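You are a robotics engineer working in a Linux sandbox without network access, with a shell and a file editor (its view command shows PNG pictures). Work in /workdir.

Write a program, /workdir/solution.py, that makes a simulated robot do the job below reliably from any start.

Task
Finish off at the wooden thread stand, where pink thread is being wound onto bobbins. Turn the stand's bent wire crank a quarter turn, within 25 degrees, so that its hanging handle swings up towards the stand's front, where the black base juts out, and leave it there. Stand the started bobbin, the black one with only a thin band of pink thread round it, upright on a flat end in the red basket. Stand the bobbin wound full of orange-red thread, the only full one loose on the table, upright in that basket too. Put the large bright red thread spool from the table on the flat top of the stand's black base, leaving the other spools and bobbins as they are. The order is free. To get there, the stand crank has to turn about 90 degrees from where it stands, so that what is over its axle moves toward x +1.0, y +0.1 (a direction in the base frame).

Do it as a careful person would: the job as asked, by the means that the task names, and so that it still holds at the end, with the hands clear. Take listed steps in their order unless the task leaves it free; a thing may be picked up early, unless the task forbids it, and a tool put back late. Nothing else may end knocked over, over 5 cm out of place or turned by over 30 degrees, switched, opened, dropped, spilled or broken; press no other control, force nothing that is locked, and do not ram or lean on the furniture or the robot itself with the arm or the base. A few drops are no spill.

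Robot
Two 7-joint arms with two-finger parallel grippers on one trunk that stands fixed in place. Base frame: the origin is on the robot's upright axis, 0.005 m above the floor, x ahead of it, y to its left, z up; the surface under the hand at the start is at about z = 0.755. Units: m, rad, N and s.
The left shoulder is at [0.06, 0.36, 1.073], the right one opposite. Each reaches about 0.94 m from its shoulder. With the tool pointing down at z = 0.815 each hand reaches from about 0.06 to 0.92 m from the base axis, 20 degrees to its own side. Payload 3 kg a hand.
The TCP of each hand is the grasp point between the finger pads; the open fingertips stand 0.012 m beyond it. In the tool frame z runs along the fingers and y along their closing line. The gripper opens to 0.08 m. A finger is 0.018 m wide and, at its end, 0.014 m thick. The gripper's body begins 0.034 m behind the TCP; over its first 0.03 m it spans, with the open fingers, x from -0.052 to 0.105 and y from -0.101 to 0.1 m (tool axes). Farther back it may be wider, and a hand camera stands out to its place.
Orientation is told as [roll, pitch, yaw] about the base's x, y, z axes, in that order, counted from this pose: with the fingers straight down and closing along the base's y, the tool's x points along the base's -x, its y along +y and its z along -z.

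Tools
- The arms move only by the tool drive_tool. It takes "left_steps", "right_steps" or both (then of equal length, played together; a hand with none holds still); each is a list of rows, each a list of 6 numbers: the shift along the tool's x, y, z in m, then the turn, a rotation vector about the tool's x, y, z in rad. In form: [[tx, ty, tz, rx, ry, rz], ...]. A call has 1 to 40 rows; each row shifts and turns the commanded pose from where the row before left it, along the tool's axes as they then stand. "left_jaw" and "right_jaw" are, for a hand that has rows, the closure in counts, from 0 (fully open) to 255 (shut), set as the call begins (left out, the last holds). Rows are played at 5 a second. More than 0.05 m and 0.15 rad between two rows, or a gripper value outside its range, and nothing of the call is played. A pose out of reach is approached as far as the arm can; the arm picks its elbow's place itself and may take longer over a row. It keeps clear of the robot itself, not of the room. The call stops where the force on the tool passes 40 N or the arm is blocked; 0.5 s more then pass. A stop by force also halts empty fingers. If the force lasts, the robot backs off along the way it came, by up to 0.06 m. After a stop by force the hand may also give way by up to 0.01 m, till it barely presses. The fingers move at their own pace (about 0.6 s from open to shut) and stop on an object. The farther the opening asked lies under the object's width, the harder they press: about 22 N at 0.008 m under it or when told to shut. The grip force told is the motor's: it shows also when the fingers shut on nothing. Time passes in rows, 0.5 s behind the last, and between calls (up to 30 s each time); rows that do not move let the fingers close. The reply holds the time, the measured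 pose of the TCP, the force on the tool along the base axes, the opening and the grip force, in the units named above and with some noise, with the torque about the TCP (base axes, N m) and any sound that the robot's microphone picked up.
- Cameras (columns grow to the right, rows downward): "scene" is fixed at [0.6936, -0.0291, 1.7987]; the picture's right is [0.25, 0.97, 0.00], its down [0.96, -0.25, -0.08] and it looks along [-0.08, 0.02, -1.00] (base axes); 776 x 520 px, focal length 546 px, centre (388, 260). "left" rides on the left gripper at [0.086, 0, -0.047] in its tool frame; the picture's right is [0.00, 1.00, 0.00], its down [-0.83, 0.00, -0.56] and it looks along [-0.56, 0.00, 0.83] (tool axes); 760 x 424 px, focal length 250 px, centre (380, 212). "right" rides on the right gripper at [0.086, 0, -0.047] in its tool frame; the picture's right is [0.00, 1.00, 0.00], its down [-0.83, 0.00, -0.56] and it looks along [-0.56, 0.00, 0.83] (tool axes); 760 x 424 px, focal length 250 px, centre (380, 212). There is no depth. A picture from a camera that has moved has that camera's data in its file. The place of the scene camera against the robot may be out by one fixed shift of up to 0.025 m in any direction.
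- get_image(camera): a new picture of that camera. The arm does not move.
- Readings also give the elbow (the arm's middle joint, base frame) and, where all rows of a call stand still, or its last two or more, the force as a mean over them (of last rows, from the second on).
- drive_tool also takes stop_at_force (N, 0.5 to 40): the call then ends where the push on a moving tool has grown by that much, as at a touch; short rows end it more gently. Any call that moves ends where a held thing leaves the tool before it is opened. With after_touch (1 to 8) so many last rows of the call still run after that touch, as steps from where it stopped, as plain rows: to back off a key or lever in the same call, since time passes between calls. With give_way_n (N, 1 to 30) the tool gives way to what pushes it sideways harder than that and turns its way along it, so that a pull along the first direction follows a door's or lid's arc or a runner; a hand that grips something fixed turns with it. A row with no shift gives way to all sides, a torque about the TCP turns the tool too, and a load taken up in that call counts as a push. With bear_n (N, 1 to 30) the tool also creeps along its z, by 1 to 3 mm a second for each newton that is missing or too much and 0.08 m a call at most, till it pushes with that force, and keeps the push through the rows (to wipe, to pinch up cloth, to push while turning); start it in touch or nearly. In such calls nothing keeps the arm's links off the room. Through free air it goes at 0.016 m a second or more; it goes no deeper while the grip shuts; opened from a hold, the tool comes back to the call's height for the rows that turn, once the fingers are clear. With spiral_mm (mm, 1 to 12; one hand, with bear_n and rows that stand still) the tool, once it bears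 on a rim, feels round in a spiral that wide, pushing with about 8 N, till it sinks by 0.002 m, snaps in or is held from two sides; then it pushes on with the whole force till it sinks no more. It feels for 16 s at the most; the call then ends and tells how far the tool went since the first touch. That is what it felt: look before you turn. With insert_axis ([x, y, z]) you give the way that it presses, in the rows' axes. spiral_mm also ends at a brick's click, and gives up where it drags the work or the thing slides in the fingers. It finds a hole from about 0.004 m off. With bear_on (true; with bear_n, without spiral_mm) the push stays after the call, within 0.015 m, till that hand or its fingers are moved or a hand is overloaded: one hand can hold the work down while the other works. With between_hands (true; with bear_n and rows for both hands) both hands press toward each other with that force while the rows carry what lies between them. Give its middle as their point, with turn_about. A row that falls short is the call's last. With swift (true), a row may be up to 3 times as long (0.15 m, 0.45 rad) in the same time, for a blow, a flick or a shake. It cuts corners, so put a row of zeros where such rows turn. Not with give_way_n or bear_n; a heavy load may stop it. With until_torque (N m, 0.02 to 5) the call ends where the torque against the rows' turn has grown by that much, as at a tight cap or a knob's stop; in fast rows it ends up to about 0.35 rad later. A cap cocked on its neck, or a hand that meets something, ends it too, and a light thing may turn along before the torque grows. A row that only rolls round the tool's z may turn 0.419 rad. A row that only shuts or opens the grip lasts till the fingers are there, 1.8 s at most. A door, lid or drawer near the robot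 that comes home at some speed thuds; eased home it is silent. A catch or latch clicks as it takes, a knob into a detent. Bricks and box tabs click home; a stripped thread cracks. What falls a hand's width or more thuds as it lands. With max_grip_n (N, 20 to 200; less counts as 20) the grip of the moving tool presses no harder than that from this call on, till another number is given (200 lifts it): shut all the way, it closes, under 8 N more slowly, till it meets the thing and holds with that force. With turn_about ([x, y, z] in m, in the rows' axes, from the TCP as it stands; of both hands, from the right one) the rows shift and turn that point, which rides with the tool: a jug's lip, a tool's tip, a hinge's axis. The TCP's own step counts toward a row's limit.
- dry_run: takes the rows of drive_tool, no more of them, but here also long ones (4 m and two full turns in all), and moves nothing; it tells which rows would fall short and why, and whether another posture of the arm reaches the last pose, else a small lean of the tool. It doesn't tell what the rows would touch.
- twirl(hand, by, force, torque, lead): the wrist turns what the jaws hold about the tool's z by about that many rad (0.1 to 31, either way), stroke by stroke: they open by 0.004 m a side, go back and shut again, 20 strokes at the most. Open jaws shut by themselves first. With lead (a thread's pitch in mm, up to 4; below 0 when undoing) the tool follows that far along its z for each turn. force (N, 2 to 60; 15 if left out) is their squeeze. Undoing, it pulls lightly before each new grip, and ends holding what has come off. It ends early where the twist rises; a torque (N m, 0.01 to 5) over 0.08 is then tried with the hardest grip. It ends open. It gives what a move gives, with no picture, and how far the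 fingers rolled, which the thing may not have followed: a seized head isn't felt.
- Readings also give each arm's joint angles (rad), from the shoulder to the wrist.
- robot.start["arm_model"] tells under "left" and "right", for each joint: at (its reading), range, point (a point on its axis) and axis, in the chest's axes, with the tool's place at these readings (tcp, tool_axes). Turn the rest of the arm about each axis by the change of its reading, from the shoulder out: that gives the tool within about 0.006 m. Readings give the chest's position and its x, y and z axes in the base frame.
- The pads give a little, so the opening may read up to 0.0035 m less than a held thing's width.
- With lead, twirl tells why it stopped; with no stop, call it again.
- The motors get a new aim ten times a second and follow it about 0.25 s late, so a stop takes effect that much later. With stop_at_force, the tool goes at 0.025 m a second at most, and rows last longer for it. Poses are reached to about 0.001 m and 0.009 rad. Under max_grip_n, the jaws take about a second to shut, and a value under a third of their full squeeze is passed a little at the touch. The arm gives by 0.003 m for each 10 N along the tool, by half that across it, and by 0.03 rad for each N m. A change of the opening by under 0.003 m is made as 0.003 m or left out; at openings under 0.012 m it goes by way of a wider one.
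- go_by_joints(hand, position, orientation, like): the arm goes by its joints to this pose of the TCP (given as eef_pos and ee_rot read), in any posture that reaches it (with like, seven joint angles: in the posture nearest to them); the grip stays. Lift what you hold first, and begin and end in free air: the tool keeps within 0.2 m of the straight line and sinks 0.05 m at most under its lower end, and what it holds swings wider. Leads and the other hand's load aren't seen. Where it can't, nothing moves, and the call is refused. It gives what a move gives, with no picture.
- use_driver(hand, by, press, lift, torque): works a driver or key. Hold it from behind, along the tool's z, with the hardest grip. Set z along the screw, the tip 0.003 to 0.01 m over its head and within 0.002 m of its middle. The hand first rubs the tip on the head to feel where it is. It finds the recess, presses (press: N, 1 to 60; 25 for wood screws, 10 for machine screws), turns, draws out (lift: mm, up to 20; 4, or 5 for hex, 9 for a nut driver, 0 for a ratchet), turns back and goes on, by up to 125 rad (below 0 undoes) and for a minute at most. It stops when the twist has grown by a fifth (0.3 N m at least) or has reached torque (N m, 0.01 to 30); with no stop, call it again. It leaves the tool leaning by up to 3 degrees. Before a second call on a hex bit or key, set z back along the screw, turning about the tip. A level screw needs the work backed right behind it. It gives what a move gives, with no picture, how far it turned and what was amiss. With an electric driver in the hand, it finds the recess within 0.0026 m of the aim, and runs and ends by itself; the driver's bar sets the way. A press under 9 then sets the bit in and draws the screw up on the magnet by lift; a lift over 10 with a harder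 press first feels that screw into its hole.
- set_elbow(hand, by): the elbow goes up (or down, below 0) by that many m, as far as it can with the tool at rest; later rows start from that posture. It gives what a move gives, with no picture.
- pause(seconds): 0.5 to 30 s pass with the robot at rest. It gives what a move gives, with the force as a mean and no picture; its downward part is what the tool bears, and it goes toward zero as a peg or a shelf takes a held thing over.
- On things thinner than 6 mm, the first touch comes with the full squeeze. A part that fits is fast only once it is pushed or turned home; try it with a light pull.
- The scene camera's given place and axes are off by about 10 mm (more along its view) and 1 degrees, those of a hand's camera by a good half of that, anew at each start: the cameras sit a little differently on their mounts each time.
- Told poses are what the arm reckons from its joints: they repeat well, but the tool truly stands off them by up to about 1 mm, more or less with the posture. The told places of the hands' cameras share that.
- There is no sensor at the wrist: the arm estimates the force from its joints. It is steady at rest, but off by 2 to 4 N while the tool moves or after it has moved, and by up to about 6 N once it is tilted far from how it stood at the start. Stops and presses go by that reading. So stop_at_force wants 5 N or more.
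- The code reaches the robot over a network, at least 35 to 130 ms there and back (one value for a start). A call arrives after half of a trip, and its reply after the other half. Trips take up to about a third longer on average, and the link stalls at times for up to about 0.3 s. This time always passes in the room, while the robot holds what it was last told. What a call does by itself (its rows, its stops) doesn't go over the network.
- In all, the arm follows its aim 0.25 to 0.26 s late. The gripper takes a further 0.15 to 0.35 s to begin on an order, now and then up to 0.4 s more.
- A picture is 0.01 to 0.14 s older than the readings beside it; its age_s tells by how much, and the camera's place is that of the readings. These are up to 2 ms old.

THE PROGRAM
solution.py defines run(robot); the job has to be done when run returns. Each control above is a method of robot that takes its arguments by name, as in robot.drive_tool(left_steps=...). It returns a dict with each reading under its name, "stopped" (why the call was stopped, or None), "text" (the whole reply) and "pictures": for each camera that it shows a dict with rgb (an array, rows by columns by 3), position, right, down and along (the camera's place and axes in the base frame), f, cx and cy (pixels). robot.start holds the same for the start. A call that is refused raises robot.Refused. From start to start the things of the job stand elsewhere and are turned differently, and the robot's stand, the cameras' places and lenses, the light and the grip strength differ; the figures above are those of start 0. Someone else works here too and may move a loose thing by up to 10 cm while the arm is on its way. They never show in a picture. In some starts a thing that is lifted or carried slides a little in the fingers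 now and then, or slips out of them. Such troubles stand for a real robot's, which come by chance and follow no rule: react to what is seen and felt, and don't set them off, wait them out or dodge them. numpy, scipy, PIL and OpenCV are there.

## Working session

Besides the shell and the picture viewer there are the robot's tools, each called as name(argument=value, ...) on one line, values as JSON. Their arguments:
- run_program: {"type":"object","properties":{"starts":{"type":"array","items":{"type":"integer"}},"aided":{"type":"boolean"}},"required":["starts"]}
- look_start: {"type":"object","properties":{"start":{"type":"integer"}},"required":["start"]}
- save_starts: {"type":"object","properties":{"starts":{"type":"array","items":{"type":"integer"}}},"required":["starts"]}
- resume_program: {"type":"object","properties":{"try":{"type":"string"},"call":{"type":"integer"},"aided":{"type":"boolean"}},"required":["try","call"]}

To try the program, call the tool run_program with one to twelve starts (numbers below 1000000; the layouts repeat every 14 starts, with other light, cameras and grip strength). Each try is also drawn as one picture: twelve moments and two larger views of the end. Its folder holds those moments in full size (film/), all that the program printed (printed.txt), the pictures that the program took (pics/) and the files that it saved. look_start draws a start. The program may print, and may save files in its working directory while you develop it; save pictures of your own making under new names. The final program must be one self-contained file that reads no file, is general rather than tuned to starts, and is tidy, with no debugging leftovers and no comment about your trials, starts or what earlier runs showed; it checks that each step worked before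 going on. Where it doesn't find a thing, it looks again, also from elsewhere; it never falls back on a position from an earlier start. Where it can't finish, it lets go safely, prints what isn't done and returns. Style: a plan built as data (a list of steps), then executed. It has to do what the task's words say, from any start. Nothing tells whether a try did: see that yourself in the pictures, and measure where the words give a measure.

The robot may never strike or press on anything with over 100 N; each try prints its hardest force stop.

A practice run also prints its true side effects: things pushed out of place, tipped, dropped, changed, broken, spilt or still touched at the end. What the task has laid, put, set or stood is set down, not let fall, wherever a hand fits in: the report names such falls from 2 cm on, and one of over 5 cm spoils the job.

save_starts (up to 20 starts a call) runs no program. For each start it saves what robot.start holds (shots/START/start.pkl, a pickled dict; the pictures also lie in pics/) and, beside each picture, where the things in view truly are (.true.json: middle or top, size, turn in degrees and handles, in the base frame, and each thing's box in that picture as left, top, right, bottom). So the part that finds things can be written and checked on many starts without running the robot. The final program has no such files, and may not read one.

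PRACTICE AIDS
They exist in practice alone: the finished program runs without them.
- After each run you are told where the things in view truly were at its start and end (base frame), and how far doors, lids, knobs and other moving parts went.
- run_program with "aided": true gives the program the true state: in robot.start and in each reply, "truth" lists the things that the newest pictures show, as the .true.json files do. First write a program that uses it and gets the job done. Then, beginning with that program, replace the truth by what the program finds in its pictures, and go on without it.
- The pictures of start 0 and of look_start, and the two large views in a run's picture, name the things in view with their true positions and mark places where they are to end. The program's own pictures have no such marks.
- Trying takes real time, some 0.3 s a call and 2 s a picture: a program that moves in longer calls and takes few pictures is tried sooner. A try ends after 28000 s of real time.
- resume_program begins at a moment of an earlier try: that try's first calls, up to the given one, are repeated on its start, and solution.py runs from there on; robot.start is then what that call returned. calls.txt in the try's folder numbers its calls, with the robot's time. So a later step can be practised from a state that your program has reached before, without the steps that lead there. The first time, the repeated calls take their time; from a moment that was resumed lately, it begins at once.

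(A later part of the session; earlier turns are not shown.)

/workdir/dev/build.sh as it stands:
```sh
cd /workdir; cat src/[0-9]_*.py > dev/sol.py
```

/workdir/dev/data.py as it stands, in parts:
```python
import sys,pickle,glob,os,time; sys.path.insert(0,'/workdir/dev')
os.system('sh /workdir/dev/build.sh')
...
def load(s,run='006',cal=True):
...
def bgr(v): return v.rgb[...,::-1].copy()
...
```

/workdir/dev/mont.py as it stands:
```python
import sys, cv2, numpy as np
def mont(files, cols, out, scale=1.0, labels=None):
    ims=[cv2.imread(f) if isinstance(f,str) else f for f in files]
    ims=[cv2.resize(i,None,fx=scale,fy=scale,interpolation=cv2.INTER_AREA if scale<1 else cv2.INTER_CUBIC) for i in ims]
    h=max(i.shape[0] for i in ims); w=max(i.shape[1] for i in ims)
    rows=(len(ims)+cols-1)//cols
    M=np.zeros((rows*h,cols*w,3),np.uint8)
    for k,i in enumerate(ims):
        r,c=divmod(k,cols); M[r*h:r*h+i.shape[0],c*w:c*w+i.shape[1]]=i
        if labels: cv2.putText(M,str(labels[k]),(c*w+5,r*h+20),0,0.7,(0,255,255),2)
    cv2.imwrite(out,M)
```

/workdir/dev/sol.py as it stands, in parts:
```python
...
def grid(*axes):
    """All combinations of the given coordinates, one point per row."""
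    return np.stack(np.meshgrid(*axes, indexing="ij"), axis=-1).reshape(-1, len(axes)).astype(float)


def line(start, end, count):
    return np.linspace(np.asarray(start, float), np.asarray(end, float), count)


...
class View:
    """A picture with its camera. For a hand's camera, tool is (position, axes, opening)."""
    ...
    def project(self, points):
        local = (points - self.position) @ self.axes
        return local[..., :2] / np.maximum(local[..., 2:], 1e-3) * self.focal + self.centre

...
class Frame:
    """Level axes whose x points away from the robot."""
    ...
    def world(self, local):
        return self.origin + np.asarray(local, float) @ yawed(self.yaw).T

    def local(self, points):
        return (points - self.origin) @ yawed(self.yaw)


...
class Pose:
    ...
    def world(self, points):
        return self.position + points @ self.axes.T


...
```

run_program(starts=[1,2,3,4,5,6], aided=true)

```text
start 1: the program ran to its end; ended at 272 s after 186 calls; force stops 0; side effects: wound bobbin tipped; pressed on plywood panel with the arm or base; picture: runs/008_start1/film.png
truly, at the start (base frame, m): stand crank middle [0.894, -0.104, 0.962], turned to 0.0 degrees (shut 0.0, open 360.0); started bobbin middle [0.617, 0.01, 0.777], turned -11.0 degrees; red basket top [0.741, -0.263, 0.765], turned -99.0 degrees; wound bobbin middle [0.444, -0.036, 0.777], turned 36.0 degrees; large thread spool middle [0.498, 0.1, 0.781], turned -95.0 degrees; thread stand base top [0.824, -0.025, 0.84], turned -95.0 degrees; right lid clip middle [0.668, 0.329, 0.856], turned to 0.0 degrees (shut 0.0, open 95.0); empty bobbin middle [0.677, 0.186, 0.777], turned -57.0 degrees; empty bobbin middle [0.71, 0.175, 0.777],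 turned -56.0 degrees; empty bobbin middle [0.702, 0.211, 0.777], turned -81.0 degrees; empty bobbin middle [0.714, 0.14, 0.777], turned -34.0 degrees; front lid clip middle [0.578, 0.402, 0.856], turned to 0.0 degrees (shut 0.0, open 95.0); empty bobbin middle [0.696, 0.245, 0.777], turned -44.0 degrees; clip lid middle [0.673, 0.395, 0.865], turned -95.0 degrees; empty bobbin middle [0.737, 0.201, 0.777], turned -35.0 degrees; empty bobbin middle [0.73, 0.235, 0.777], turned -70.0 degrees
truly, at the end (base frame, m): stand crank middle [0.894, -0.104, 0.962], turned to 0.0 degrees (shut 0.0, open 360.0); started bobbin middle [0.586, -0.058, 0.777], turned 102.0 degrees; wound bobbin middle [0.688, -0.278, 0.781], turned -24.0 degrees; large thread spool middle [0.498, 0.1, 0.781], turned -95.0 degrees; thread stand base top [0.824, -0.025, 0.84], turned -95.0 degrees; small thread spool middle [0.834, -0.111, 0.849], turned -95.0 degrees; short thread offcut middle [0.794, -0.095, 0.84]; supply spool middle [0.903, -0.036, 0.976], turned to 0.0 degrees (shut 0.0, open 360.0); wound bobbin middle [0.8, -0.19, 0.81], turned -66.0 degrees; wound bobbin middle [0.828, -0.228, 0.81], turned -14.0 degrees; wound bobbin middle [0.833, -0.193, 0.81], turned -63.0 degrees; large thread spool middle [0.933, -0.107, 0.889], turned -95.0 degrees; red basket middle [0.741, -0.263, 0.805], turned -99.0 degrees; wound bobbin middle [0.86, -0.237, 0.81], turned -59.0 degrees; wound bobbin middle [0.866, -0.201, 0.81], turned -7.0 degrees; wound bobbin middle [0.749, -0.213, 0.781], turned -58.0 degrees
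truly, parts that move: stand crank turns from 0 (shut) to 360 (open) degrees: 0 at the start, 0 to 0 on the way, 0 at the end; right lid clip turns from 0 (shut) to 95 (open) degrees: 0 at the start, 0 to 0 on the way, 0 at the end; front lid clip turns from 0 (shut) to 95 (open) degrees: 0 at the start, 0 to 0 on the way, 0 at the end; left lid clip turns from 0 (shut) to 95 (open) degrees: 0 at the start, 0 to 0 on the way, 0 at the end; back lid clip turns from 0 (shut) to 95 (open) degrees: 0 at the start, 0 to 0 on the way, 0 at the end; tall reel box lid turns from 0 (shut) to 120 (open) degrees: -0 at the start, -0 to -0 on the way, -0 at the end; supply spool turns from 0 (shut) to 360 (open) degrees: 0 at the start, 0 to 0 on the way, 0 at the end
While trying to stand the wound bobbin in the basket: it slipped out of the fingers.
While trying to stand the started bobbin in the basket: the started bobbin is no longer where it was.
While trying to stand the started bobbin in the basket: the right arm was held up.
While trying to stand the started bobbin in the basket: the right arm was held up.
While trying to stand the started bobbin in the basket: the right arm was held up.
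While trying to stand the started bobbin in the basket: the right arm was held up.
While trying to put the large spool on the stand's base: the right arm was held up.
While trying to put the large spool on the stand's base: the right arm was held up.
While trying to put the large spool on the stand's base: the right arm was held up.
While trying to put the large spool on the stand's base: the right arm was held up.
While trying to put the large spool on the stand's base: the right arm was held up.
While trying to turn the crank a quarter turn: the right arm was held up.
While trying to turn the crank a quarter turn: the right arm was held up.
While trying to turn the crank a quarter turn: the right arm was held up.
While trying to turn the crank a quarter turn: the right arm was held up.
While trying to turn the crank a quarter turn: the right arm was held up.
While trying to stand the started bobbin in the basket: the right arm was held up.
While trying to stand the started bobbin in the basket: the right arm was held up.
While trying to put the l

start 2: the program ran to its end; ended at 255 s after 172 calls; force stops 1, the hardest at 40 N; side effects: none; picture: runs/008_start2/film.png
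truly, at the start (base frame, m): stand crank middle [0.854, -0.011, 0.965], turned to 0.0 degrees (shut 0.0, open 360.0); started bobbin middle [0.458, 0.058, 0.779], turned -36.0 degrees; red basket top [0.716, -0.183, 0.768], turned -94.0 degrees; wound bobbin middle [0.444, -0.031, 0.779], turned -57.0 degrees; large thread spool middle [0.443, 0.158, 0.784], turned -90.0 degrees; thread stand base top [0.778, 0.062, 0.843], turned -90.0 degrees; filament tape roll middle [0.547, -0.465, 0.825], turned 119.0 degrees; empty bobbin middle [0.654, 0.217, 0.779], turned -29.0 degrees; open carton middle [0.643, -0.422, 0.811], turned -95.0 degrees; empty bobbin middle [0.613, 0.259, 0.779], turned -52.0 degrees; empty bobbin middle [0.647, 0.251, 0.779], turned -51.0 degrees; wound bobbin middle [0.723, -0.262, 0.783], turned -12.0 degrees; right lid clip middle [0.592, 0.4, 0.859], turned to 0.0 degrees (shut 0.0, open 95.0); gold line spool middle [0.714, -0.449, 0.814], turned -90.0 degrees; red basket middle [0.716, -0.183, 0.807], turned -94.0 degrees; empty bobbin middle [0.636, 0.286, 0.779], turned -76.0 degrees
truly, at the end (base frame, m): stand crank middle [0.844, -0.012, 0.983], turned to -90.6 degrees (shut 0.0, open 360.0); started bobbin middle [0.661, -0.157, 0.783], turned -81.0 degrees; red basket top [0.716, -0.183, 0.768], turned -94.0 degrees; wound bobbin middle [0.663, -0.2, 0.783], turned -20.0 degrees; large thread spool middle [0.761, 0.03, 0.863], turned -74.0 degrees; thread stand base top [0.779, 0.061, 0.843], turned -89.0 degrees; red basket middle [0.716, -0.183, 0.807], turned -94.0 degrees; wound bobbin middle [0.723, -0.262, 0.783], turned -12.0 degrees; wound bobbin middle [0.718, -0.207, 0.783], turned -36.0 degrees; open carton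 middle [0.643, -0.422, 0.811], turned -95.0 degrees; wound bobbin middle [0.743, -0.236, 0.783], turned -32.0 degrees; wound bobbin middle [0.714, -0.168, 0.783], turned -42.0 degrees; wound bobbin middle [0.756, -0.269, 0.783], turned -13.0 degrees; gold line spool middle [0.714, -0.449, 0.814], turned -90.0 degrees; wound bobbin middle [0.744, -0.182, 0.783], turned -15.0 degrees; wound bobbin middle [0.766, -0.211, 0.783], turned -73.0 degrees
truly, parts that move: stand crank turns from 0 (shut) to 360 (open) degrees: 0 at the start, -91 to 0 on the way, -90.6 at the end; right lid clip turns from 0 (shut) to 95 (open) degrees: 0 at the start, 0 to 0 on the way, 0 at the end; supply spool turns from 0 (shut) to 360 (open) degrees: 0 at the start, 0 to 0 on the way, -0 at the end; front lid clip turns from 0 (shut) to 95 (open) degrees: 0 at the start, 0 to 0 on the way, 0 at the end; back lid clip turns from 0 (shut) to 95 (open) degrees: 0 at the start, 0 to 0 on the way, 0 at the end; tall reel box lid turns from 0 (shut) to 120 (open) degrees: -0 at the start, -0 to -0 on the way, -0 at the end; left lid clip turns from 0 (shut) to 95 (open) degrees: 0 at the start, 0 to 0 on the way, 0 at the end
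While trying to stand the wound bobbin in the basket: the wound bobbin is no longer where it was.
While trying to put the large spool on the stand's base: the right arm was held up.
While trying to put the large spool on the stand's base: the right arm was held up.
While trying to put the large spool on the stand's base: the right arm was held up.
Not done: put the large spool on the stand's base.

start 3: the program ran to its end; ended at 237 s after 171 calls; force stops 0; side effects: none; picture: runs/008_start3/film.png
truly, at the start (base frame, m): stand crank middle [0.924, -0.081, 0.952], turned to 0.0 degrees (shut 0.0, open 360.0); started bobbin middle [0.53, -0.014, 0.766], turned -129.0 degrees; red basket top [0.769, -0.237, 0.755], turned -100.0 degrees; wound bobbin middle [0.446, -0.053, 0.766], turned 19.0 degrees; large thread spool middle [0.533, 0.131, 0.772], turned -96.0 degrees; thread stand base top [0.856, 0.0, 0.83], turned -96.0 degrees; right lid clip middle [0.707, 0.356, 0.846], turned to 0.0 degrees (shut 0.0, open 95.0); empty bobbin middle [0.713, 0.213, 0.766], turned -58.0 degrees; empty bobbin middle [0.738, 0.238, 0.766], turned -82.0 degrees; empty bobbin middle [0.746, 0.202, 0.766], turned -57.0 degrees; empty bobbin middle [0.749, 0.167, 0.766], turned -35.0 degrees; empty bobbin middle [0.733, 0.272, 0.766], turned -45.0 degrees; clip lid middle [0.713, 0.422, 0.855], turned -96.0 degrees; empty bobbin middle [0.774, 0.228, 0.766], turned -36.0 degrees; empty bobbin middle [0.767, 0.262, 0.766], turned -71.0 degrees; front lid clip middle [0.619, 0.431, 0.846], turned to 0.0 degrees (shut 0.0, open 95.0)
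truly, at the end (base frame, m): stand crank middle [0.914, -0.083, 0.97], turned to -88.4 degrees (shut 0.0, open 360.0); started bobbin middle [0.699, -0.219, 0.77], turned -166.0 degrees; red basket top [0.769, -0.236, 0.755], turned -100.0 degrees; wound bobbin middle [0.72, -0.249, 0.77], turned 51.0 degrees; large thread spool middle [0.835, -0.024, 0.85], turned -80.0 degrees; thread stand base top [0.857, -0.003, 0.83], turned -95.0 degrees; filament tape roll middle [0.576, -0.499, 0.81], turned 113.0 degrees; front lid clip middle [0.619, 0.431, 0.846], turned to 0.0 degrees (shut 0.0, open 95.0); open carton middle [0.671, -0.468, 0.797], turned -101.0 degrees; gold line spool middle [0.735, -0.5, 0.801], turned -96.0 degrees; wound bobbin middle [0.676, -0.518, 0.772], turned -3.0 degrees; wound bobbin middle [0.767, -0.314, 0.77], turned -18.0 degrees; red basket middle [0.769, -0.236, 0.794], turned -100.0 degrees; wound bobbin middle [0.768, -0.261, 0.77], turned -42.0 degrees; wound bobbin middle [0.769, -0.223, 0.77], turned -48.0 degrees; tan line spool middle [0.735, -0.5, 0.771], turned -66.0 degrees
truly, parts that move: stand crank turns from 0 (shut) to 360 (open) degrees: 0 at the start, -88.9 to 0 on the way, -88.4 at the end; right lid clip turns from 0 (shut) to 95 (open) degrees: 0 at the start, 0 to 0 on the way, 0 at the end; front lid clip turns from 0 (shut) to 95 (open) degrees: 0 at the start, 0 to 0 on the way, 0 at the end; left lid clip turns from 0 (shut) to 95 (open) degrees: 0 at the start, 0 to 0 on the way, 0 at the end; back lid clip turns from 0 (shut) to 95 (open) degrees: 0 at the start, 0 to 0 on the way, 0 at the end; supply spool turns from 0 (shut) to 360 (open) degrees: 0 at the start, 0 to 0 on the way, -0 at the end
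While trying to stand the wound bobbin in the basket: the wound bobbin is no longer where it was.

start 4: the program ran to its end; ended at 265 s after 163 calls; force stops 0; side effects: none; picture: runs/008_start4/film.png
truly, at the start (base frame, m): stand crank middle [0.901, -0.007, 0.967], turned to 0.0 degrees (shut 0.0, open 360.0); started bobbin middle [0.592, 0.021, 0.781], turned -81.0 degrees; red basket top [0.754, -0.172, 0.77], turned -97.0 degrees; wound bobbin middle [0.409, -0.06, 0.781], turned 9.0 degrees; large thread spool middle [0.498, 0.182, 0.786], turned -92.0 degrees; thread stand base top [0.829, 0.069, 0.845], turned -92.0 degrees; filament tape roll middle [0.576, -0.444, 0.824], turned 116.0 degrees; open carton middle [0.67, -0.408, 0.811], turned -98.0 degrees; empty bobbin middle [0.674, 0.275, 0.781], turned -54.0 degrees; empty bobbin middle [0.712, 0.23, 0.781], turned -32.0 degrees; gold line spool middle [0.735, -0.437, 0.815], turned -92.0 degrees; empty bobbin middle [0.707, 0.265, 0.781], turned -54.0 degrees; wound bobbin middle [0.677, -0.458, 0.786], turned 0.0 degrees; right lid clip middle [0.66, 0.417, 0.861], turned to 0.0 degrees (shut 0.0, open 95.0); empty bobbin middle [0.698, 0.3, 0.781], turned -79.0 degrees; empty bobbin middle [0.69, 0.334, 0.781], turned -42.0 degrees
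truly, at the end (base frame, m): stand crank middle [0.891, -0.009, 0.984], turned to -89.4 degrees (shut 0.0, open 360.0); started bobbin middle [0.697, -0.143, 0.785], turned 81.0 degrees; red basket top [0.754, -0.172, 0.77], turned -97.0 degrees; wound bobbin middle [0.697, -0.185, 0.785], turned 44.0 degrees; large thread spool middle [0.809, 0.037, 0.864], turned -77.0 degrees; thread stand base top [0.829, 0.067, 0.845], turned -92.0 degrees; front lid clip middle [0.567, 0.487, 0.861], turned to 0.0 degrees (shut 0.0, open 95.0); filament tape roll middle [0.576, -0.444, 0.824], turned 116.0 degrees; right lid clip middle [0.66, 0.417, 0.861], turned to 0.0 degrees (shut 0.0, open 95.0); clip lid middle [0.662, 0.483, 0.87], turned -92.0 degrees; left lid clip middle [0.665, 0.549, 0.861], turned to 0.0 degrees (shut 0.0, open 95.0); clear box middle [0.662, 0.483, 0.819], turned -92.0 degrees; open carton middle [0.67, -0.408, 0.811], turned -98.0 degrees; wound bobbin middle [0.677, -0.458, 0.786], turned 0.0 degrees; empty bobbin middle [0.674, 0.275, 0.781], turned -54.0 degrees; empty bobbin middle [0.69, 0.334, 0.781], turned -42.0 degrees
truly, parts that move: stand crank turns from 0 (shut) to 360 (open) degrees: 0 at the start, -89.4 to 0.1 on the way, -89.4 at the end; right lid clip turns from 0 (shut) to 95 (open) degrees: 0 at the start, 0 to 0 on the way, 0 at the end; front lid clip turns from 0 (shut) to 95 (open) degrees: 0 at the start, 0 to 0 on the way, 0 at the end; supply spool turns from 0 (shut) to 360 (open) degrees: 0 at the start, 0 to 350.5 on the way, 350.5 at the end; left lid clip turns from 0 (shut) to 95 (open) degrees: 0 at the start, 0 to 0 on the way, 0 at the end
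While trying to put the large spool on the stand's base: the right arm was held up.
While trying to put the large spool on the stand's base: the right arm was held up.
While trying to put the large spool on the stand's base: the right arm was held up.

start 5: the program ran to its end; ended at 301 s after 193 calls; force stops 0; side effects: none; picture: runs/008_start5/film.png
truly, at the start (base frame, m): stand crank middle [0.857, -0.05, 0.951], turned to 0.0 degrees (shut 0.0, open 360.0); started bobbin middle [0.568, -0.024, 0.765], turned 153.0 degrees; red basket top [0.716, -0.218, 0.754], turned -95.0 degrees; wound bobbin middle [0.389, -0.039, 0.765], turned 2.0 degrees; large thread spool middle [0.449, 0.128, 0.77], turned -91.0 degrees; thread stand base top [0.783, 0.025, 0.829], turned -91.0 degrees; empty bobbin middle [0.662, 0.182, 0.765], turned -31.0 degrees; empty bobbin middle [0.622, 0.226, 0.765], turned -53.0 degrees; empty bobbin middle [0.655, 0.217, 0.765], turned -52.0 degrees; supply spool middle [0.862, 0.019, 0.965], turned to 0.0 degrees (shut 0.0, open 360.0); right lid clip middle [0.603, 0.367, 0.845], turned to 0.0 degrees (shut 0.0, open 95.0); empty bobbin middle [0.698, 0.208, 0.765], turned -86.0 degrees; empty bobbin middle [0.645, 0.252, 0.765], turned -77.0 degrees; empty bobbin middle [0.681, 0.245, 0.765], turned -32.0 degrees; small thread spool middle [0.803, 0.03, 0.838], turned -114.0 degrees; empty bobbin middle [0.637, 0.286, 0.765], turned -40.0 degrees
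truly, at the end (base frame, m): stand crank middle [0.847, -0.051, 0.969], turned to -89.4 degrees (shut 0.0, open 360.0); started bobbin middle [0.644, -0.206, 0.768], turned 98.0 degrees; red basket top [0.716, -0.218, 0.754], turned -95.0 degrees; wound bobbin middle [0.668, -0.232, 0.768], turned 44.0 degrees; large thread spool middle [0.782, -0.012, 0.858], turned -93.0 degrees; thread stand base top [0.783, 0.023, 0.829], turned -91.0 degrees; filament tape roll middle [0.542, -0.497, 0.811], turned 117.0 degrees; red basket middle [0.716, -0.218, 0.791], turned -95.0 degrees; front lid clip middle [0.509, 0.435, 0.845], turned to 0.0 degrees (shut 0.0, open 95.0); wound bobbin middle [0.721, -0.294, 0.768], turned -13.0 degrees; wound bobbin middle [0.717, -0.242, 0.768], turned -37.0 degrees; open carton middle [0.638, -0.456, 0.797], turned -96.0 degrees; wound bobbin middle [0.714, -0.204, 0.768], turned -43.0 degrees; wound bobbin middle [0.741, -0.269, 0.768], turned -33.0 degrees; wound bobbin middle [0.752, -0.301, 0.768], turned -14.0 degrees; wound bobbin middle [0.743, -0.218, 0.768], turned -16.0 degrees
truly, parts that move: stand crank turns from 0 (shut) to 360 (open) degrees: 0 at the start, -89.4 to 0.1 on the way, -89.4 at the end; supply spool turns from 0 (shut) to 360 (open) degrees: 0 at the start, 0 to 345.2 on the way, 345.2 at the end; right lid clip turns from 0 (shut) to 95 (open) degrees: 0 at the start, 0 to 0 on the way, 0 at the end; front lid clip turns from 0 (shut) to 95 (open) degrees: 0 at the start, 0 to 0 on the way, 0 at the end; back lid clip turns from 0 (shut) to 95 (open) degrees: 0 at the start, 0 to 0 on the way, 0 at the end; tall reel box lid turns from 0 (shut) to 120 (open) degrees: -0 at the start, -0 to -0 on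 the way, -0 at the end; left lid clip turns from 0 (shut) to 95 (open) degrees: 0 at the start, 0 to 0 on the way, 0 at the end
While trying to stand the started bobbin in the basket: the started bobbin is no longer where it was.
While trying to put the large spool on the stand's base: it slipped out of the fingers.
While trying to put the large spool on the stand's base: the right arm was held up.

start 6: the program ran to its end; ended at 304 s after 208 calls; force stops 0; side effects: none; picture: runs/008_start6/film.png
truly, at the start (base frame, m): stand crank middle [0.926, -0.06, 0.953], turned to 0.1 degrees (shut 0.0, open 360.0); started bobbin middle [0.477, -0.007, 0.768], turned -18.0 degrees; red basket top [0.771, -0.216, 0.756], turned -100.0 degrees; wound bobbin middle [0.414, -0.071, 0.768], turned 156.0 degrees; large thread spool middle [0.534, 0.15, 0.773], turned -95.0 degrees; thread stand base top [0.858, 0.021, 0.831], turned -95.0 degrees; right lid clip middle [0.707, 0.377, 0.847], turned to 0.0 degrees (shut 0.0, open 95.0); filament tape roll middle [0.574, -0.48, 0.814], turned 113.0 degrees; front lid clip middle [0.619, 0.452, 0.848], turned to 0.0 degrees (shut 0.0, open 95.0); empty bobbin middle [0.714, 0.234, 0.768], turned -57.0 degrees; clip lid middle [0.714, 0.443, 0.856], turned -95.0 degrees; open carton middle [0.675, -0.447, 0.8], turned -101.0 degrees; red basket middle [0.771, -0.216, 0.796], turned -100.0 degrees; empty bobbin middle [0.739, 0.258, 0.768], turned -82.0 degrees; empty bobbin middle [0.747, 0.222, 0.768], turned -57.0 degrees; empty bobbin middle [0.734, 0.293, 0.768], turned -45.0 degrees
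truly, at the end (base frame, m): stand crank middle [0.916, -0.059, 0.971], turned to -90.2 degrees (shut 0.0, open 360.0); started bobbin middle [0.719, -0.183, 0.772], turned -69.0 degrees; red basket top [0.771, -0.216, 0.756], turned -100.0 degrees; wound bobbin middle [0.719, -0.228, 0.772], turned -173.0 degrees; large thread spool middle [0.836, -0.018, 0.851], turned -111.0 degrees; thread stand base top [0.858, 0.02, 0.831], turned -95.0 degrees; front lid clip middle [0.619, 0.452, 0.848], turned to 0.0 degrees (shut 0.0, open 95.0); filament tape roll middle [0.574, -0.48, 0.814], turned 113.0 degrees; right lid clip middle [0.707, 0.377, 0.847], turned to 0.0 degrees (shut 0.0, open 95.0); clip lid middle [0.714, 0.443, 0.856], turned -95.0 degrees; left lid clip middle [0.72, 0.509, 0.848], turned to 0.0 degrees (shut 0.0, open 95.0); open carton middle [0.675, -0.447, 0.8], turned -101.0 degrees
truly, parts that move: stand crank turns from 0 (shut) to 360 (open) degrees: 0.1 at the start, -90.2 to 0.1 on the way, -90.2 at the end; right lid clip turns from 0 (shut) to 95 (open) degrees: 0 at the start, 0 to 0 on the way, 0 at the end; front lid clip turns from 0 (shut) to 95 (open) degrees: 0 at the start, 0 to 0 on the way, 0 at the end; left lid clip turns from 0 (shut) to 95 (open) degrees: 0 at the start, 0 to 0 on the way, 0 at the end; back lid clip turns from 0 (shut) to 95 (open) degrees: 0 at the start, 0 to 0 on the way, 0 at the end; supply spool turns from 0 (shut) to 360 (open) degrees: 0 at the start, 0 to 0 on the way, 0 at the end
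While trying to stand the wound bobbin in the basket: it slipped out of the fingers.
While trying to stand the wound bobbin in the basket: the wound bobbin is no longer where it was.
While trying to put the large spool on the stand's base: the right arm was held up.
While trying to put the large spool on the stand's base: the right arm was held up.
While trying to put the large spool on the stand's base: the right arm was held up.
While trying to put the large spool on the stand's base: the right arm was held up.
While trying to put the large spool on the stand's base: the left arm was held up.
While trying to put the large spool on the stand's base: the right arm was held up.
```

```bash
cd /workdir && grep -v "   name" runs/008_start1/trace.txt | cut -c1-230 | head -70; sed -n 50,135p runs/008_start1/calls.txt | cut -c1-160 | head -5
```

```text
#17 t20 calibrate [8] -> [ 0.0062  0.0034 -0.0012  0.0018 -0.0006  0.0194] 
#34 t44 calibrate [8] -> [ 0.0028  0.0035  0.0015  0.     -0.0006  0.0078] 
#34 t44 find_basket [8] 0.7550 -> Basket([ 0.7404 -0.2633  0.7628],-9.1,0.973) 
#34 t44 find_stand [8] Basket([ 0.7404 -0.2633  0.7628],-9.1,0.973) -> Stand([ 0.9008 -0.0337  0.9761],-4.2,sw13.6) 
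#34 t44   fit  (Stand([ 0.9006 -0.0338  0.9761],-4.0,sw13.7),0.9928)
#34 t44 sight [16] [0.55 0.  ] 0.4500 -> {wound bobbin:T(B,[ 0.4442 -0.0374  0.776 ],None,s0.969,sup1.00),large spool:T(S,[0.4983 0.0987 0.7808],-5,s0.960,sup1.00),started bobbin:T(B,[0.6177 0.0093 0.7749],None,s0.976,sup1.00)} 
#40 t60 find_basket [3] 0.7628 Basket([ 0.7404 -0.2633  0.7628],-9.1,0.973) -> Basket([ 0.7399 -0.2635  0.7622],-9.0,0.972) 
#40 t60 inspect_basket -> [3] 
#44 t66 sight [2] [ 0.4442 -0.0374  0.776 ] 0.2000 -> {wound bobbin:T(B,[ 0.4441 -0.0378  0.7764],None,s0.967,sup1.00),large spool:T(S,[0.4983 0.0983 0.7807],-4,s0.972,sup1.00),started bobbin:T(B,[0.6161 0.0088 0.777 ],None,s0.958
#44 t66 locate wound bobbin right -> (T(B,[ 0.4441 -0.0378  0.7764],None,s0.967,sup1.00),.) 
#45 t66 best_grasp right T(B,[ 0.4441 -0.0378  0.7764],None,s0.967,sup1.00) [20] -> P([ 0.4441 -0.0378  0.7857],[ 0. 14.  0.]) 
#48 t70   fit /pick T(B,[ 0.4441 -0.0378  0.7765],None,s0.975,sup1.00)
#49 t72 feel right P([ 0.4441 -0.0378  0.7857],[ 0. 14.  0.]) 0.0050 8 -> None [-0.1271 -0.2511 -0.599 ]
#50 t74 close_on right 0.0322 0.0060 -> None 0.0324
#51 t75 STOPPED stopped in row 3 (right hand): the held thing left the tool; the commanded pose is now the measured one
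While trying to stand the wound bobbin in the basket: it slipped out of the fingers.
#59 t84 find_basket [3] 0.7628 Basket([ 0.7399 -0.2635  0.7622],-9.0,0.972) -> Basket([ 0.7396 -0.2636  0.7622],-9.1,0.971) 
#59 t84 inspect_basket -> [3] 
#63 t90 sight [2] [ 0.4441 -0.0378  0.7764] 0.2000 -> {wound bobbin:T(B,[ 0.4778 -0.0465  0.7785],-12,s0.963,sup1.00),large spool:T(S,[0.4978 0.0981 0.7809],-4,s0.972,sup0.99),started bobbin:T(B,[0.6156 0.0088 0.777 ],None,s0.956,
#63 t90 locate wound bobbin right -> (T(B,[ 0.4778 -0.0465  0.7785],-12,s0.963,sup1.00),.) 
#63 t90 best_grasp right T(B,[ 0.4778 -0.0465  0.7785],-12,s0.963,sup1.00) () -> None 
#70 t102 best_grasp right T(B,[ 0.4778 -0.0465  0.7785],-12,s0.963,sup1.00) ((0,50,-11.9559),(0,50,168.0441)) -> P([ 0.4778 -0.0465  0.7805],[  0.  50. 168.]) 
#73 t111   fit /rearrange/pick T(B,[ 0.4775 -0.0448  0.7787],-12,s0.978,sup1.00)
#74 t114 feel right P([ 0.4775 -0.0448  0.7805],[  0.  50. 168.]) 0.0050 8 -> None [ 0.5136 -0.1737  0.9267]
#75 t115 close_on right 0.0323 0.0060 -> None 0.0324
#76 t116 pick right wound bobbin T(B,[ 0.4778 -0.0465  0.7785],-12,s0.963,sup1.00) P([ 0.4778 -0.0465  0.7805],[  0.  50. 168.]) -> None 
#77 t116 best_place right a(425, 3) ((0,-27,0)) a(425, 1) a(425, 1) -> P([ 0.4683 -0.12    0.781 ],[  0 -27   0]) room 0.0074 merit 0.0116
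#79 t127 feel right P([ 0.4683 -0.12    0.799 ],[  0 -27   0]) 0.0050 8 -> None [-0.0947 -0.1     0.2374]
#80 t131 feel right P([ 0.4683 -0.12    0.776 ],[  0 -27   0]) 0.0015 6 -> None [-0.7947 -0.2     4.0374]
#82 t134 set_down right P([ 0.4683 -0.12    0.781 ],[  0 -27   0]) -> [ 0.4692 -0.1202  0.7796] 
#82 t134 rearrange wound bobbin T(B,[ 0.4778 -0.0465  0.7785],-12,s0.963,sup1.00) -> None 
#87 t139 sight [2] [ 0.4692 -0.1202  0.7796] 0.2000 -> {wound bobbin:T(B,[ 0.4662 -0.119   0.7762],None,s0.965,sup1.00),started bobbin:T(B,[0.6157 0.0081 0.777 ],None,s0.952,sup1.00)} 
#87 t139 locate wound bobbin right -> (T(B,[ 0.4662 -0.119   0.7762],None,s0.965,sup1.00),.) 
#88 t139 best_grasp right T(B,[ 0.4662 -0.119   0.7762],None,s0.965,sup1.00) [20] -> P([ 0.4662 -0.119   0.7855],[ 0. 14.  0.]) 
#91 t143   fit /pick T(B,[ 0.4663 -0.1186  0.7764],None,s0.975,sup1.00)
#92 t145 feel right P([ 0.4663 -0.1186  0.7855],[ 0. 14.  0.]) 0.0050 8 -> None [ 0.5917 -0.2088 -0.4249]
#93 t147 close_on right 0.0322 0.0060 -> None 0.0322
#94 t148 pick right wound bobbin T(B,[ 0.4662 -0.119   0.7762],None,s0.965,sup1.00) P([ 0.4662 -0.119   0.7855],[ 0. 14.  0.]) -> None 
#95 t148 best_place right a(1722, 3) [13] a(1722, 13) a(1722, 13) -> P([ 0.6889 -0.2767  0.7897],[ 0.  14.  32.9]) room 0.0089 merit 0.0098
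#97 t153   fit  (Basket([ 0.741  -0.2631  0.7622],-9.1,0.971),0.7473)
#99 t156 feel right P([ 0.6889 -0.2767  0.8077],[ 0.  14.  32.9]) 0.0050 8 -> None [ 0.6087  0.3092 -0.7139]
#100 t160 feel right P([ 0.6889 -0.2767  0.7847],[ 0.  14.  32.9]) 0.0015 6 -> None [0.3087 0.6092 4.2861]
#102 t163 set_down right P([ 0.6889 -0.2767  0.7897],[ 0.  14.  32.9]) -> [ 0.6892 -0.2761  0.7799] 
#109 t170 find_basket [3] 0.7628 Basket([ 0.7396 -0.2636  0.7622],-9.1,0.971) -> Basket([ 0.7396 -0.2635  0.7624],-9.2,0.971) 
#109 t170 inspect_basket -> [3] 
#109 t170   fit  T(B,[ 0.6876 -0.2789  0.7804],None,s0.970,sup1.00)
#109 t170 inspect_basket -> [3] 
#113 t176 sight [2] [0.6157 0.0081 0.777 ] 0.2000 -> {large spool:T(S,[0.4978 0.0988 0.7803],-4,s0.988,sup0.89),started bobbin:T(B,[0.6176 0.0089 0.7761],None,s0.965,sup1.00)} 
#113 t176 locate started bobbin right -> (T(B,[0.6176 0.0089 0.7761],None,s0.965,sup1.00),.) 
#114 t176 best_grasp right T(B,[0.6176 0.0089 0.7761],None,s0.965,sup1.00) [20] -> P([0.6176 0.0089 0.7854],[ 0. 14.  0.]) 
#117 t179   fit /pick T(B,[0.6165 0.0115 0.7761],None,s0.966,sup0.11)
While trying to stand the started bobbin in the basket: the started bobbin is no longer where it was.
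#118 t181 inspect_basket -> [3] 
#123 t186 sight [2] [0.6176 0.0089 0.7761] 0.2000 -> {large spool:T(S,[0.4976 0.0989 0.7805],-4,s0.988,sup0.88),started bobbin:T(B,[ 0.5864 -0.0586  0.7764],None,s0.968,sup1.00)} 
#126 t191 STOPPED stopped in row 7 (right hand): the arm was blocked (forearm on something outside); the commanded pose is now the measured one
While trying to stand the started bobbin in the basket: the right arm was held up.
#126 t191 inspect_basket -> [3] 
#127 t193 STOPPED stopped in row 3 (right hand): the arm was blocked (forearm on something outside); the commanded pose is now the measured one
While trying to stand the started bobbin in the basket: the right arm was held up.
#127 t193 inspect_basket -> [3] 
#128 t195 STOPPED stopped in row 3 (right hand): the arm was blocked (forearm on something outside); the commanded pose is now the measured one
While trying to stand the started bobbin in the basket: the right arm was held up.
#128 t195 inspect_basket -> [3] 
#129 t196 STOPPED stopped in row 3 (right hand): the arm was blocked (forearm on something outside); the commanded pose is now the measured one
While trying to stand the started bobbin in the basket: the right arm was held up.
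#133 t200 inspect_base -> (right,[2]) 
While trying to put the large spool on the stand's base: the right arm was held up.
#138 t206 inspect_base -> (right,[2]) 
#139 t209 STOPPED stopped in row 8 (right hand): the arm was blocked (forearm on something outside); the commanded pose is now the measured one
While trying to put the large spool on the stand's base: the right arm was held up.
50 74.0 s drive_tool
51 75.3 s drive_tool
52 76.8 s drive_tool
53 78.3 s drive_tool
54 80.9 s drive_tool
```

View /workdir/runs/008_start1/film.png

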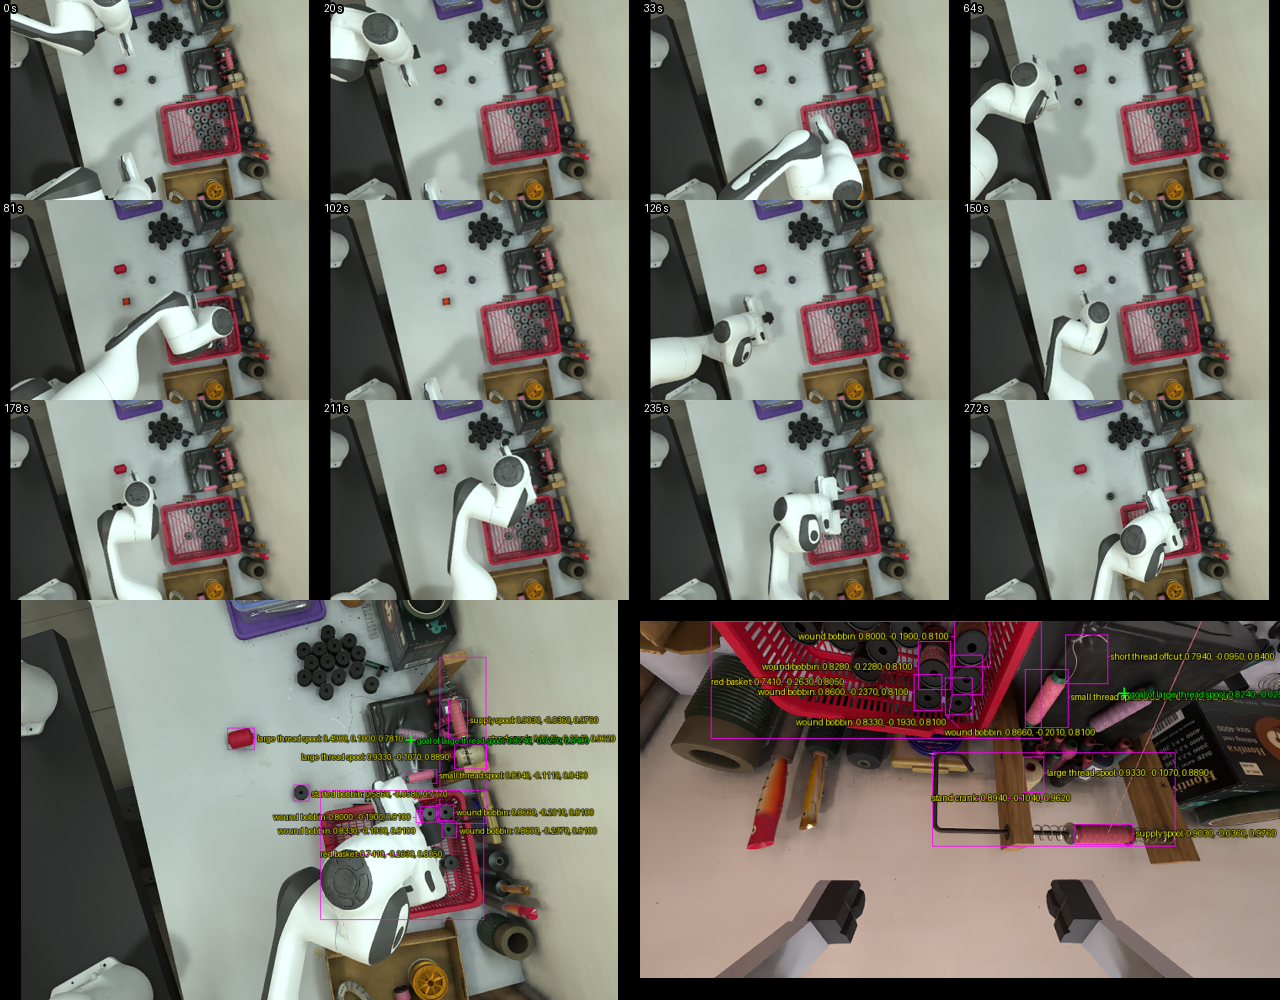

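```bash
cd /workdir && ls runs/008_start1 runs/008_start1/film; for s in 2 4; do echo == $s; grep -v "   name" runs/008_start$s/trace.txt | cut -c1-200 | grep -A45 "inspect_base" | head -48; done
```

```text
runs/008_start1:
calls.txt
film
film.png
log.pkl
pics
printed.txt
solution.py
trace.txt

runs/008_start1/film:
00_0s.png
01_20s.png
02_33s.png
03_64s.png
04_81s.png
05_102s.png
06_126s.png
07_150s.png
08_178s.png
09_211s.png
10_235s.png
11_272s.png
== 2
#112 t159 inspect_base -> (left,[2]) 
#116 t164 sight [2] [0.4429 0.1577 0.7839] 0.2000 -> {large spool:T(S,[0.4426 0.1583 0.7845],0,s0.973,sup0.99)} 
#116 t164 locate large spool left -> (T(S,[0.4426 0.1583 0.7845],0,s0.973,sup0.99),.) 
#117 t164 best_grasp left T(S,[0.4426 0.1583 0.7845],0,s0.973,sup0.99) ((0,-20,0.2308),(0,-20,-179.7692)) -> P([0.4426 0.1583 0.7865],[  0.  -20.    0.2]) 
#120 t168   fit /pick T(S,[0.4413 0.1584 0.7845],0,s0.970,sup0.95)
#121 t170 feel left P([0.4413 0.1584 0.7865],[  0.  -20.    0.2]) 0.0050 8 -> None [ 0.169  0.116 -0.332]
#122 t172 close_on left 0.0380 0.0060 -> None 0.0388
#123 t173 pick left large spool T(S,[0.4426 0.1583 0.7845],0,s0.973,sup0.99) P([0.4426 0.1583 0.7865],[  0.  -20.    0.2]) -> None 
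#124 t173 best_place left a(1224, 3) [7] a(1224, 7) a(1224, 7) -> P([0.7591 0.0313 0.8643],[  0.  -20.   15.5]) room 0.0061 merit -0.0037
#126 t179 feel left P([0.7591 0.0313 0.8823],[  0.  -20.   15.5]) 0.0050 8 -> None [ 0.0397 -0.1938  0.2906]
#127 t183 feel left P([0.7591 0.0313 0.8593],[  0.  -20.   15.5]) 0.0015 6 -> None [0.2397 0.4062 4.6906]
#129 t186 set_down left P([0.7591 0.0313 0.8643],[  0.  -20.   15.5]) -> [0.7593 0.0317 0.8619] 
#134 t191 inspect_base -> (left,[2]) 
#134 t191   fit  T(S,[0.7605 0.0324 0.8624],15,s0.992,sup1.00)
#141 t203   fit /inspect_crank (Stand([0.8569 0.0602 0.9795],0.6,sw14.2),0.9792)
#141 t203 inspect_crank -> right Stand([0.8569 0.0602 0.9795],0.6,sw14.2)
#145 t212 feel right P([ 0.8448 -0.133   0.9233],[  0.  -56.3   0.6]) 0.0050 10 -> None [ 0.0264 -0.3178  0.2118]
#146 t215 close_on right 0.0050 0.0025 -> None 0.0052
#156 t230   fit /inspect_crank (Stand([0.858  0.0594 0.9793],0.7,sw103.5),0.9870)
#156 t230 inspect_crank -> right Stand([0.858  0.0594 0.9793],0.7,sw103.5)
#162 t237 find_basket [3] 0.7655 Basket([ 0.7149 -0.1821  0.765 ],-4.3,0.956) -> Basket([ 0.715  -0.182   0.7648],-4.3,0.956) 
#162 t237 inspect_basket -> [3] 
#162 t237   fit  T(B,[ 0.6627 -0.1995  0.7823],None,s0.955,sup0.94)
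#162 t237 inspect_basket -> [3] 
#162 t237   fit  T(B,[ 0.661  -0.1568  0.7824],None,s0.947,sup1.00)
#163 t241 STOPPED stopped in row 12 (right hand): the arm was blocked; the commanded pose is now the measured one
While trying to put the large spool on the stand's base: the right arm was held up.
#164 t243 STOPPED stopped in row 3 (right hand): the arm was blocked (forearm on something outside); the commanded pose is now the measured one
While trying to put the large spool on the stand's base: the right arm was held up.
#165 t244 STOPPED stopped in row 4 (right hand): the arm was blocked; the commanded pose is now the measured one
While trying to put the large spool on the stand's base: the right arm was held up.
#171 t251   fit /inspect_crank (Stand([0.8581 0.0597 0.9793],0.8,sw103.4),0.9849)
#171 t251 inspect_crank -> right Stand([0.8581 0.0597 0.9793],0.8,sw103.4)
#172 t255 STOPPED stopped in row 7 (right hand): the force on the tool passed its limit at 40 N (the readings are from after the stop); the commanded pose is now the measured one
Not done: put the large spool on the stand's base.
#172 t255 end
== 4
#100 t163 inspect_base -> (left,[2]) 
#104 t169 sight [2] [0.4982 0.182  0.7855] 0.2000 -> {large spool:T(S,[0.4973 0.1824 0.7857],-3,s0.976,sup1.00)} 
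#104 t169 locate large spool left -> (T(S,[0.4973 0.1824 0.7857],-3,s0.976,sup1.00),.) 
#105 t169 best_grasp left T(S,[0.4973 0.1824 0.7857],-3,s0.976,sup1.00) ((0,-20,-2.6899),(0,-20,-182.6899)) -> P([0.4973 0.1824 0.7877],[  0.  -20.   -2.7]) 
#108 t172   fit /pick T(S,[0.497  0.1819 0.7857],-3,s0.976,sup0.99)
#109 t175 feel left P([0.497  0.1819 0.7877],[  0.  -20.   -2.7]) 0.0050 8 -> None [ 0.3022 -0.2723 -0.9803]
#110 t177 close_on left 0.0382 0.0060 -> None 0.0387
#111 t178 pick left large spool T(S,[0.4973 0.1824 0.7857],-3,s0.976,sup1.00) P([0.4973 0.1824 0.7877],[  0.  -20.   -2.7]) -> None 
#112 t178 best_place left a(1224, 3) [7] a(1224, 7) a(1224, 7) -> P([0.8073 0.0395 0.8657],[  0.  -20.   12.8]) room 0.0051 merit -0.0047
#114 t184 feel left P([0.8073 0.0395 0.8837],[  0.  -20.   12.8]) 0.0050 8 -> None [ 0.0097 -0.097  -0.1455]
#115 t188 feel left P([0.8073 0.0395 0.8607],[  0.  -20.   12.8]) 0.0015 6 -> None [0.1097 0.003  3.7545]
#117 t191 set_down left P([0.8073 0.0395 0.8657],[  0.  -20.   12.8]) -> [0.8074 0.0395 0.8625] 
#122 t195 inspect_base -> (left,[2]) 
#122 t195   fit  T(S,[0.8065 0.0397 0.8644],12,s0.990,sup1.00)
#129 t207   fit /inspect_crank (Stand([0.9065 0.0638 0.981 ],-2.1,sw13.7),0.9823)
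#129 t207 inspect_crank -> right Stand([0.9065 0.0638 0.981 ],-2.1,sw13.7)
#133 t216 feel right P([ 0.8857 -0.1286  0.9246],[  0.  -56.4  -2.1]) 0.0050 10 -> None [-0.5963 -1.0239 -0.2052]
#134 t218 close_on right 0.0050 0.0025 -> None 0.0051
#144 t232   fit /inspect_crank (Stand([0.908  0.0624 0.981 ],-2.2,sw102.9),0.9897)
#144 t232 inspect_crank -> right Stand([0.908  0.0624 0.981 ],-2.2,sw102.9)
#150 t239 find_basket [3] 0.7667 Basket([ 0.7536 -0.1712  0.7661],-7.0,0.974) -> Basket([ 0.7536 -0.1711  0.7664],-7.0,0.974) 
#150 t239 inspect_basket -> [3] 
#150 t239   fit  T(B,[ 0.6967 -0.1844  0.7844],None,s0.978,sup0.94)
#150 t239 inspect_basket -> [3] 
#150 t239   fit  T(B,[ 0.6974 -0.1428  0.7843],None,s0.961,sup1.00)
#155 t249 inspect_base -> (left,[2]) 
#155 t249   fit  T(S,[0.8078 0.0375 0.8647],13,s0.990,sup1.00)
#162 t261   fit /inspect_crank (Stand([0.9083 0.0621 0.9809],-2.2,sw102.9),0.9917)
#162 t261 inspect_crank -> right Stand([0.9083 0.0621 0.9809],-2.2,sw102.9)
#163 t265 end
```

View /workdir/start0/pics/000_scene.png

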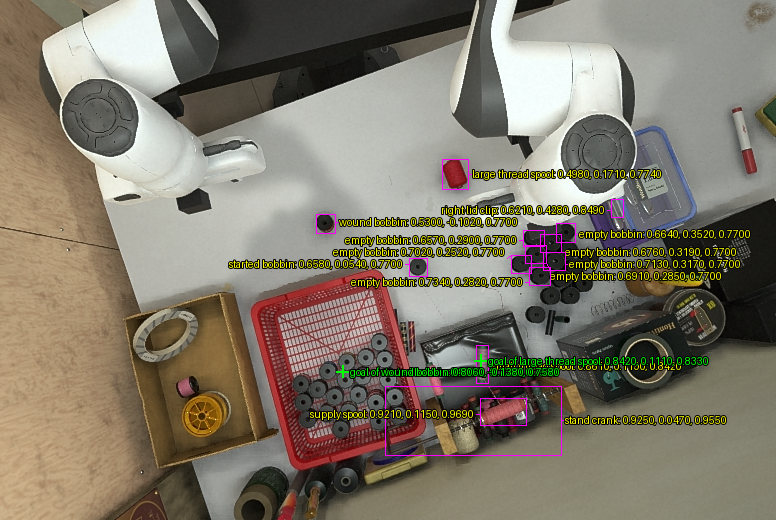

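```bash
cd /workdir && cat start0/pics/000_scene.json | head -c 700; echo; python - <<'EOF'
import sys; sys.path.insert(0,'dev')
from data import *
import json
j=json.load(open('start0/pics/000_scene.json')); 
print(j.keys())
import glob
print(glob.glob('shots/*')[:30])
S=pickle.load(open(sorted(glob.glob('shots/*/start.pkl'))[0],'rb'))
print(S.keys()); print(S['arm_model']['right'])
EOF
grep -n "find_stand" runs/00[78]*/trace.txt | cut -c1-200
```

```text
{"position": [0.6936, -0.0291, 1.7987], "right": [0.2539, 0.9672, 0.0], "down": [0.9641, -0.2531, -0.0796], "along": [-0.077, 0.0202, -0.9968], "f": 545.5, "cx": 388.0, "cy": 260.0, "age_s": 0.088}
dict_keys(['position', 'right', 'down', 'along', 'f', 'cx', 'cy', 'age_s'])
['shots/3', 'shots/50005', 'shots/777777', 'shots/8', 'shots/5', 'shots/17', 'shots/9', 'shots/2', 'shots/11', 'shots/13', 'shots/6', 'shots/14', 'shots/29', 'shots/30', 'shots/1004', 'shots/1003', 'shots/7', 'shots/0', 'shots/31', 'shots/10', 'shots/15', 'shots/12', 'shots/16', 'shots/4', 'shots/1', 'shots/28']
dict_keys(['stopped', 'text', 'time', 'left_eef_pos', 'left_ee_rot', 'left_force', 'left_torque', 'left_width', 'left_grip_force', 'left_joint angles', 'left_elbow', 'right_eef_pos', 'right_ee_rot', 'right_force', 'right_torque', 'right_width', 'right_grip_force', 'right_joint angles', 'right_elbow', 'chest position', 'chest axes', 'pictures', 'arm_model'])
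{'at': [0.13753, -0.32987, 0.14504, 2.43491, 0.05428, 1.03376, 0.24679], 'range': [[-2.86234, 2.86234], [-1.72788, 1.72788], [-2.86234, 2.86234], [0.10472, 3.03687], [-2.86234, 2.86234], [-0.57596, 3.12414], [-3.64774, 2.07694]], 'point': [[0.06, -0.36, 0.0], [0.06, -0.36, 0.0], [-0.0414, -0.374, 0.299], [0.0335, -0.3516, 0.3254], [0.3932, -0.2563, 0.1999], [0.3932, -0.2563, 0.1999], [0.4786, -0.2348, 0.0929]], 'axis': [[0.0, 0.0, 1.0], [-0.1372, 0.9905, 0.0], [-0.3209, -0.0444, 0.9461], [-0.2712, 0.9614, -0.0468], [0.8333, 0.2102, -0.5113], [-0.2447, 0.9696, -0.0003], [0.0004, -0.0002, -1.0]], 'slides': [False, False, False, False, False, False, False], 'tcp': [0.4786, -0.2348, -0.0071], 'tool_axes': [[-1.0, -0.0004, -0.0004], [-0.0004, 1.0, -0.0002], [0.0004, -0.0002, -1.0]]}
runs/007_start0/trace.txt:4:#34 t44 find_stand [8] Basket([ 0.8064 -0.1378  0.7546],1.8,0.995) -> Stand([0.92   0.1182 0.9693],6.4,sw12.2) 
runs/008_start1/trace.txt:4:#34 t44 find_stand [8] Basket([ 0.7404 -0.2633  0.7628],-9.1,0.973) -> Stand([ 0.9008 -0.0337  0.9761],-4.2,sw13.6) 
runs/008_start2/trace.txt:4:#34 t44 find_stand [8] Basket([ 0.716  -0.182   0.7655],-4.2,0.958) -> Stand([0.8562 0.0601 0.9793],0.5,sw13.7) 
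runs/008_start3/trace.txt:4:#34 t44 find_stand [8] Basket([ 0.7691 -0.2364  0.7529],-10.1,0.935) -> Stand([ 0.9317 -0.009   0.9671],-5.0,sw12.4) 
runs/008_start4/trace.txt:4:#34 t48 find_stand [8] Basket([ 0.7544 -0.1714  0.7667],-7.1,0.975) -> Stand([0.9057 0.064  0.9809],-2.1,sw12.9) 
runs/008_start5/trace.txt:4:#34 t47 find_stand [8] Basket([ 0.7152 -0.2194  0.7521],-5.5,0.919) -> Stand([0.862  0.0197 0.9654],-1.0,sw13.3) 
runs/008_start6/trace.txt:4:#34 t44 find_stand [8] Basket([ 0.7717 -0.2149  0.7544],-10.1,0.957) -> Stand([0.9347 0.0124 0.968 ],-5.0,sw13.0) 
```

```bash
cd /workdir && cat > dev/t6.py <<'EOF'
import sys; sys.path.insert(0,'/workdir/dev')
from data import *
st={0:([0.92,0.1182,0.9693],6.4),1:([0.9008,-0.0337,0.9761],-4.2),2:([0.8562,0.0601,0.9793],0.5),3:([0.9317,-0.009,0.9671],-5.0),4:([0.9057,0.064,0.9809],-2.1),5:([0.862,0.0197,0.9654],-1.0)}
ims=[]
for s in (0,1,2,4):
    S=pickle.load(open(f'/workdir/shots/{s}/start.pkl','rb')); v=View(S['pictures']['scene'])
    F=Frame(np.array(st[s][0]),st[s][1])
    xs=np.arange(0.2,-1.0,-0.0025); ys=np.arange(0.7,-1.0,-0.0025)
    P=F.world(grid(xs,ys,[-0.214])); px=v.project(P).reshape(len(xs),len(ys),2).astype(np.float32)
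    im=cv2.remap(bgr(v),px[...,0],px[...,1],cv2.INTER_LINEAR)
    for y in np.arange(-1,0.71,0.1):
        c=int((0.7-y)/0.0025); cv2.line(im,(c,0),(c,8),(0,255,255)); cv2.putText(im,f'{y:.1f}',(c-12,20),0,0.35,(0,255,255))
    for x in np.arange(-1,0.2,0.1):
        r=int((0.2-x)/0.0025); cv2.line(im,(0,r),(8,r),(0,255,255)); cv2.putText(im,f'{x:.1f}',(10,r+4),0,0.35,(0,255,255))
    for sh in ([0.06,-0.36,0],[0.06,0.36,0]):
        l=F.local(np.array(sh)); cv2.circle(im,(int((0.7-l[1])/0.0025),int((0.2-l[0])/0.0025)),5,(0,0,255),-1); print(s,l)
    ims.append(im)
cv2.imwrite('/workdir/dev/o.png',np.vstack([np.hstack(ims[:2]),np.hstack(ims[2:])]))
EOF
python dev/t6.py
```

```text
0 [-0.9079 -0.3794 -0.9693]
0 [-0.8277  0.3362 -0.9693]
1 [-0.8146 -0.387  -0.9761]
1 [-0.8674  0.3311 -0.9761]
2 [-0.7998 -0.4131 -0.9793]
2 [-0.7936  0.3068 -0.9793]
4 [-0.8296 -0.4547 -0.9809]
4 [-0.856   0.2648 -0.9809]
```

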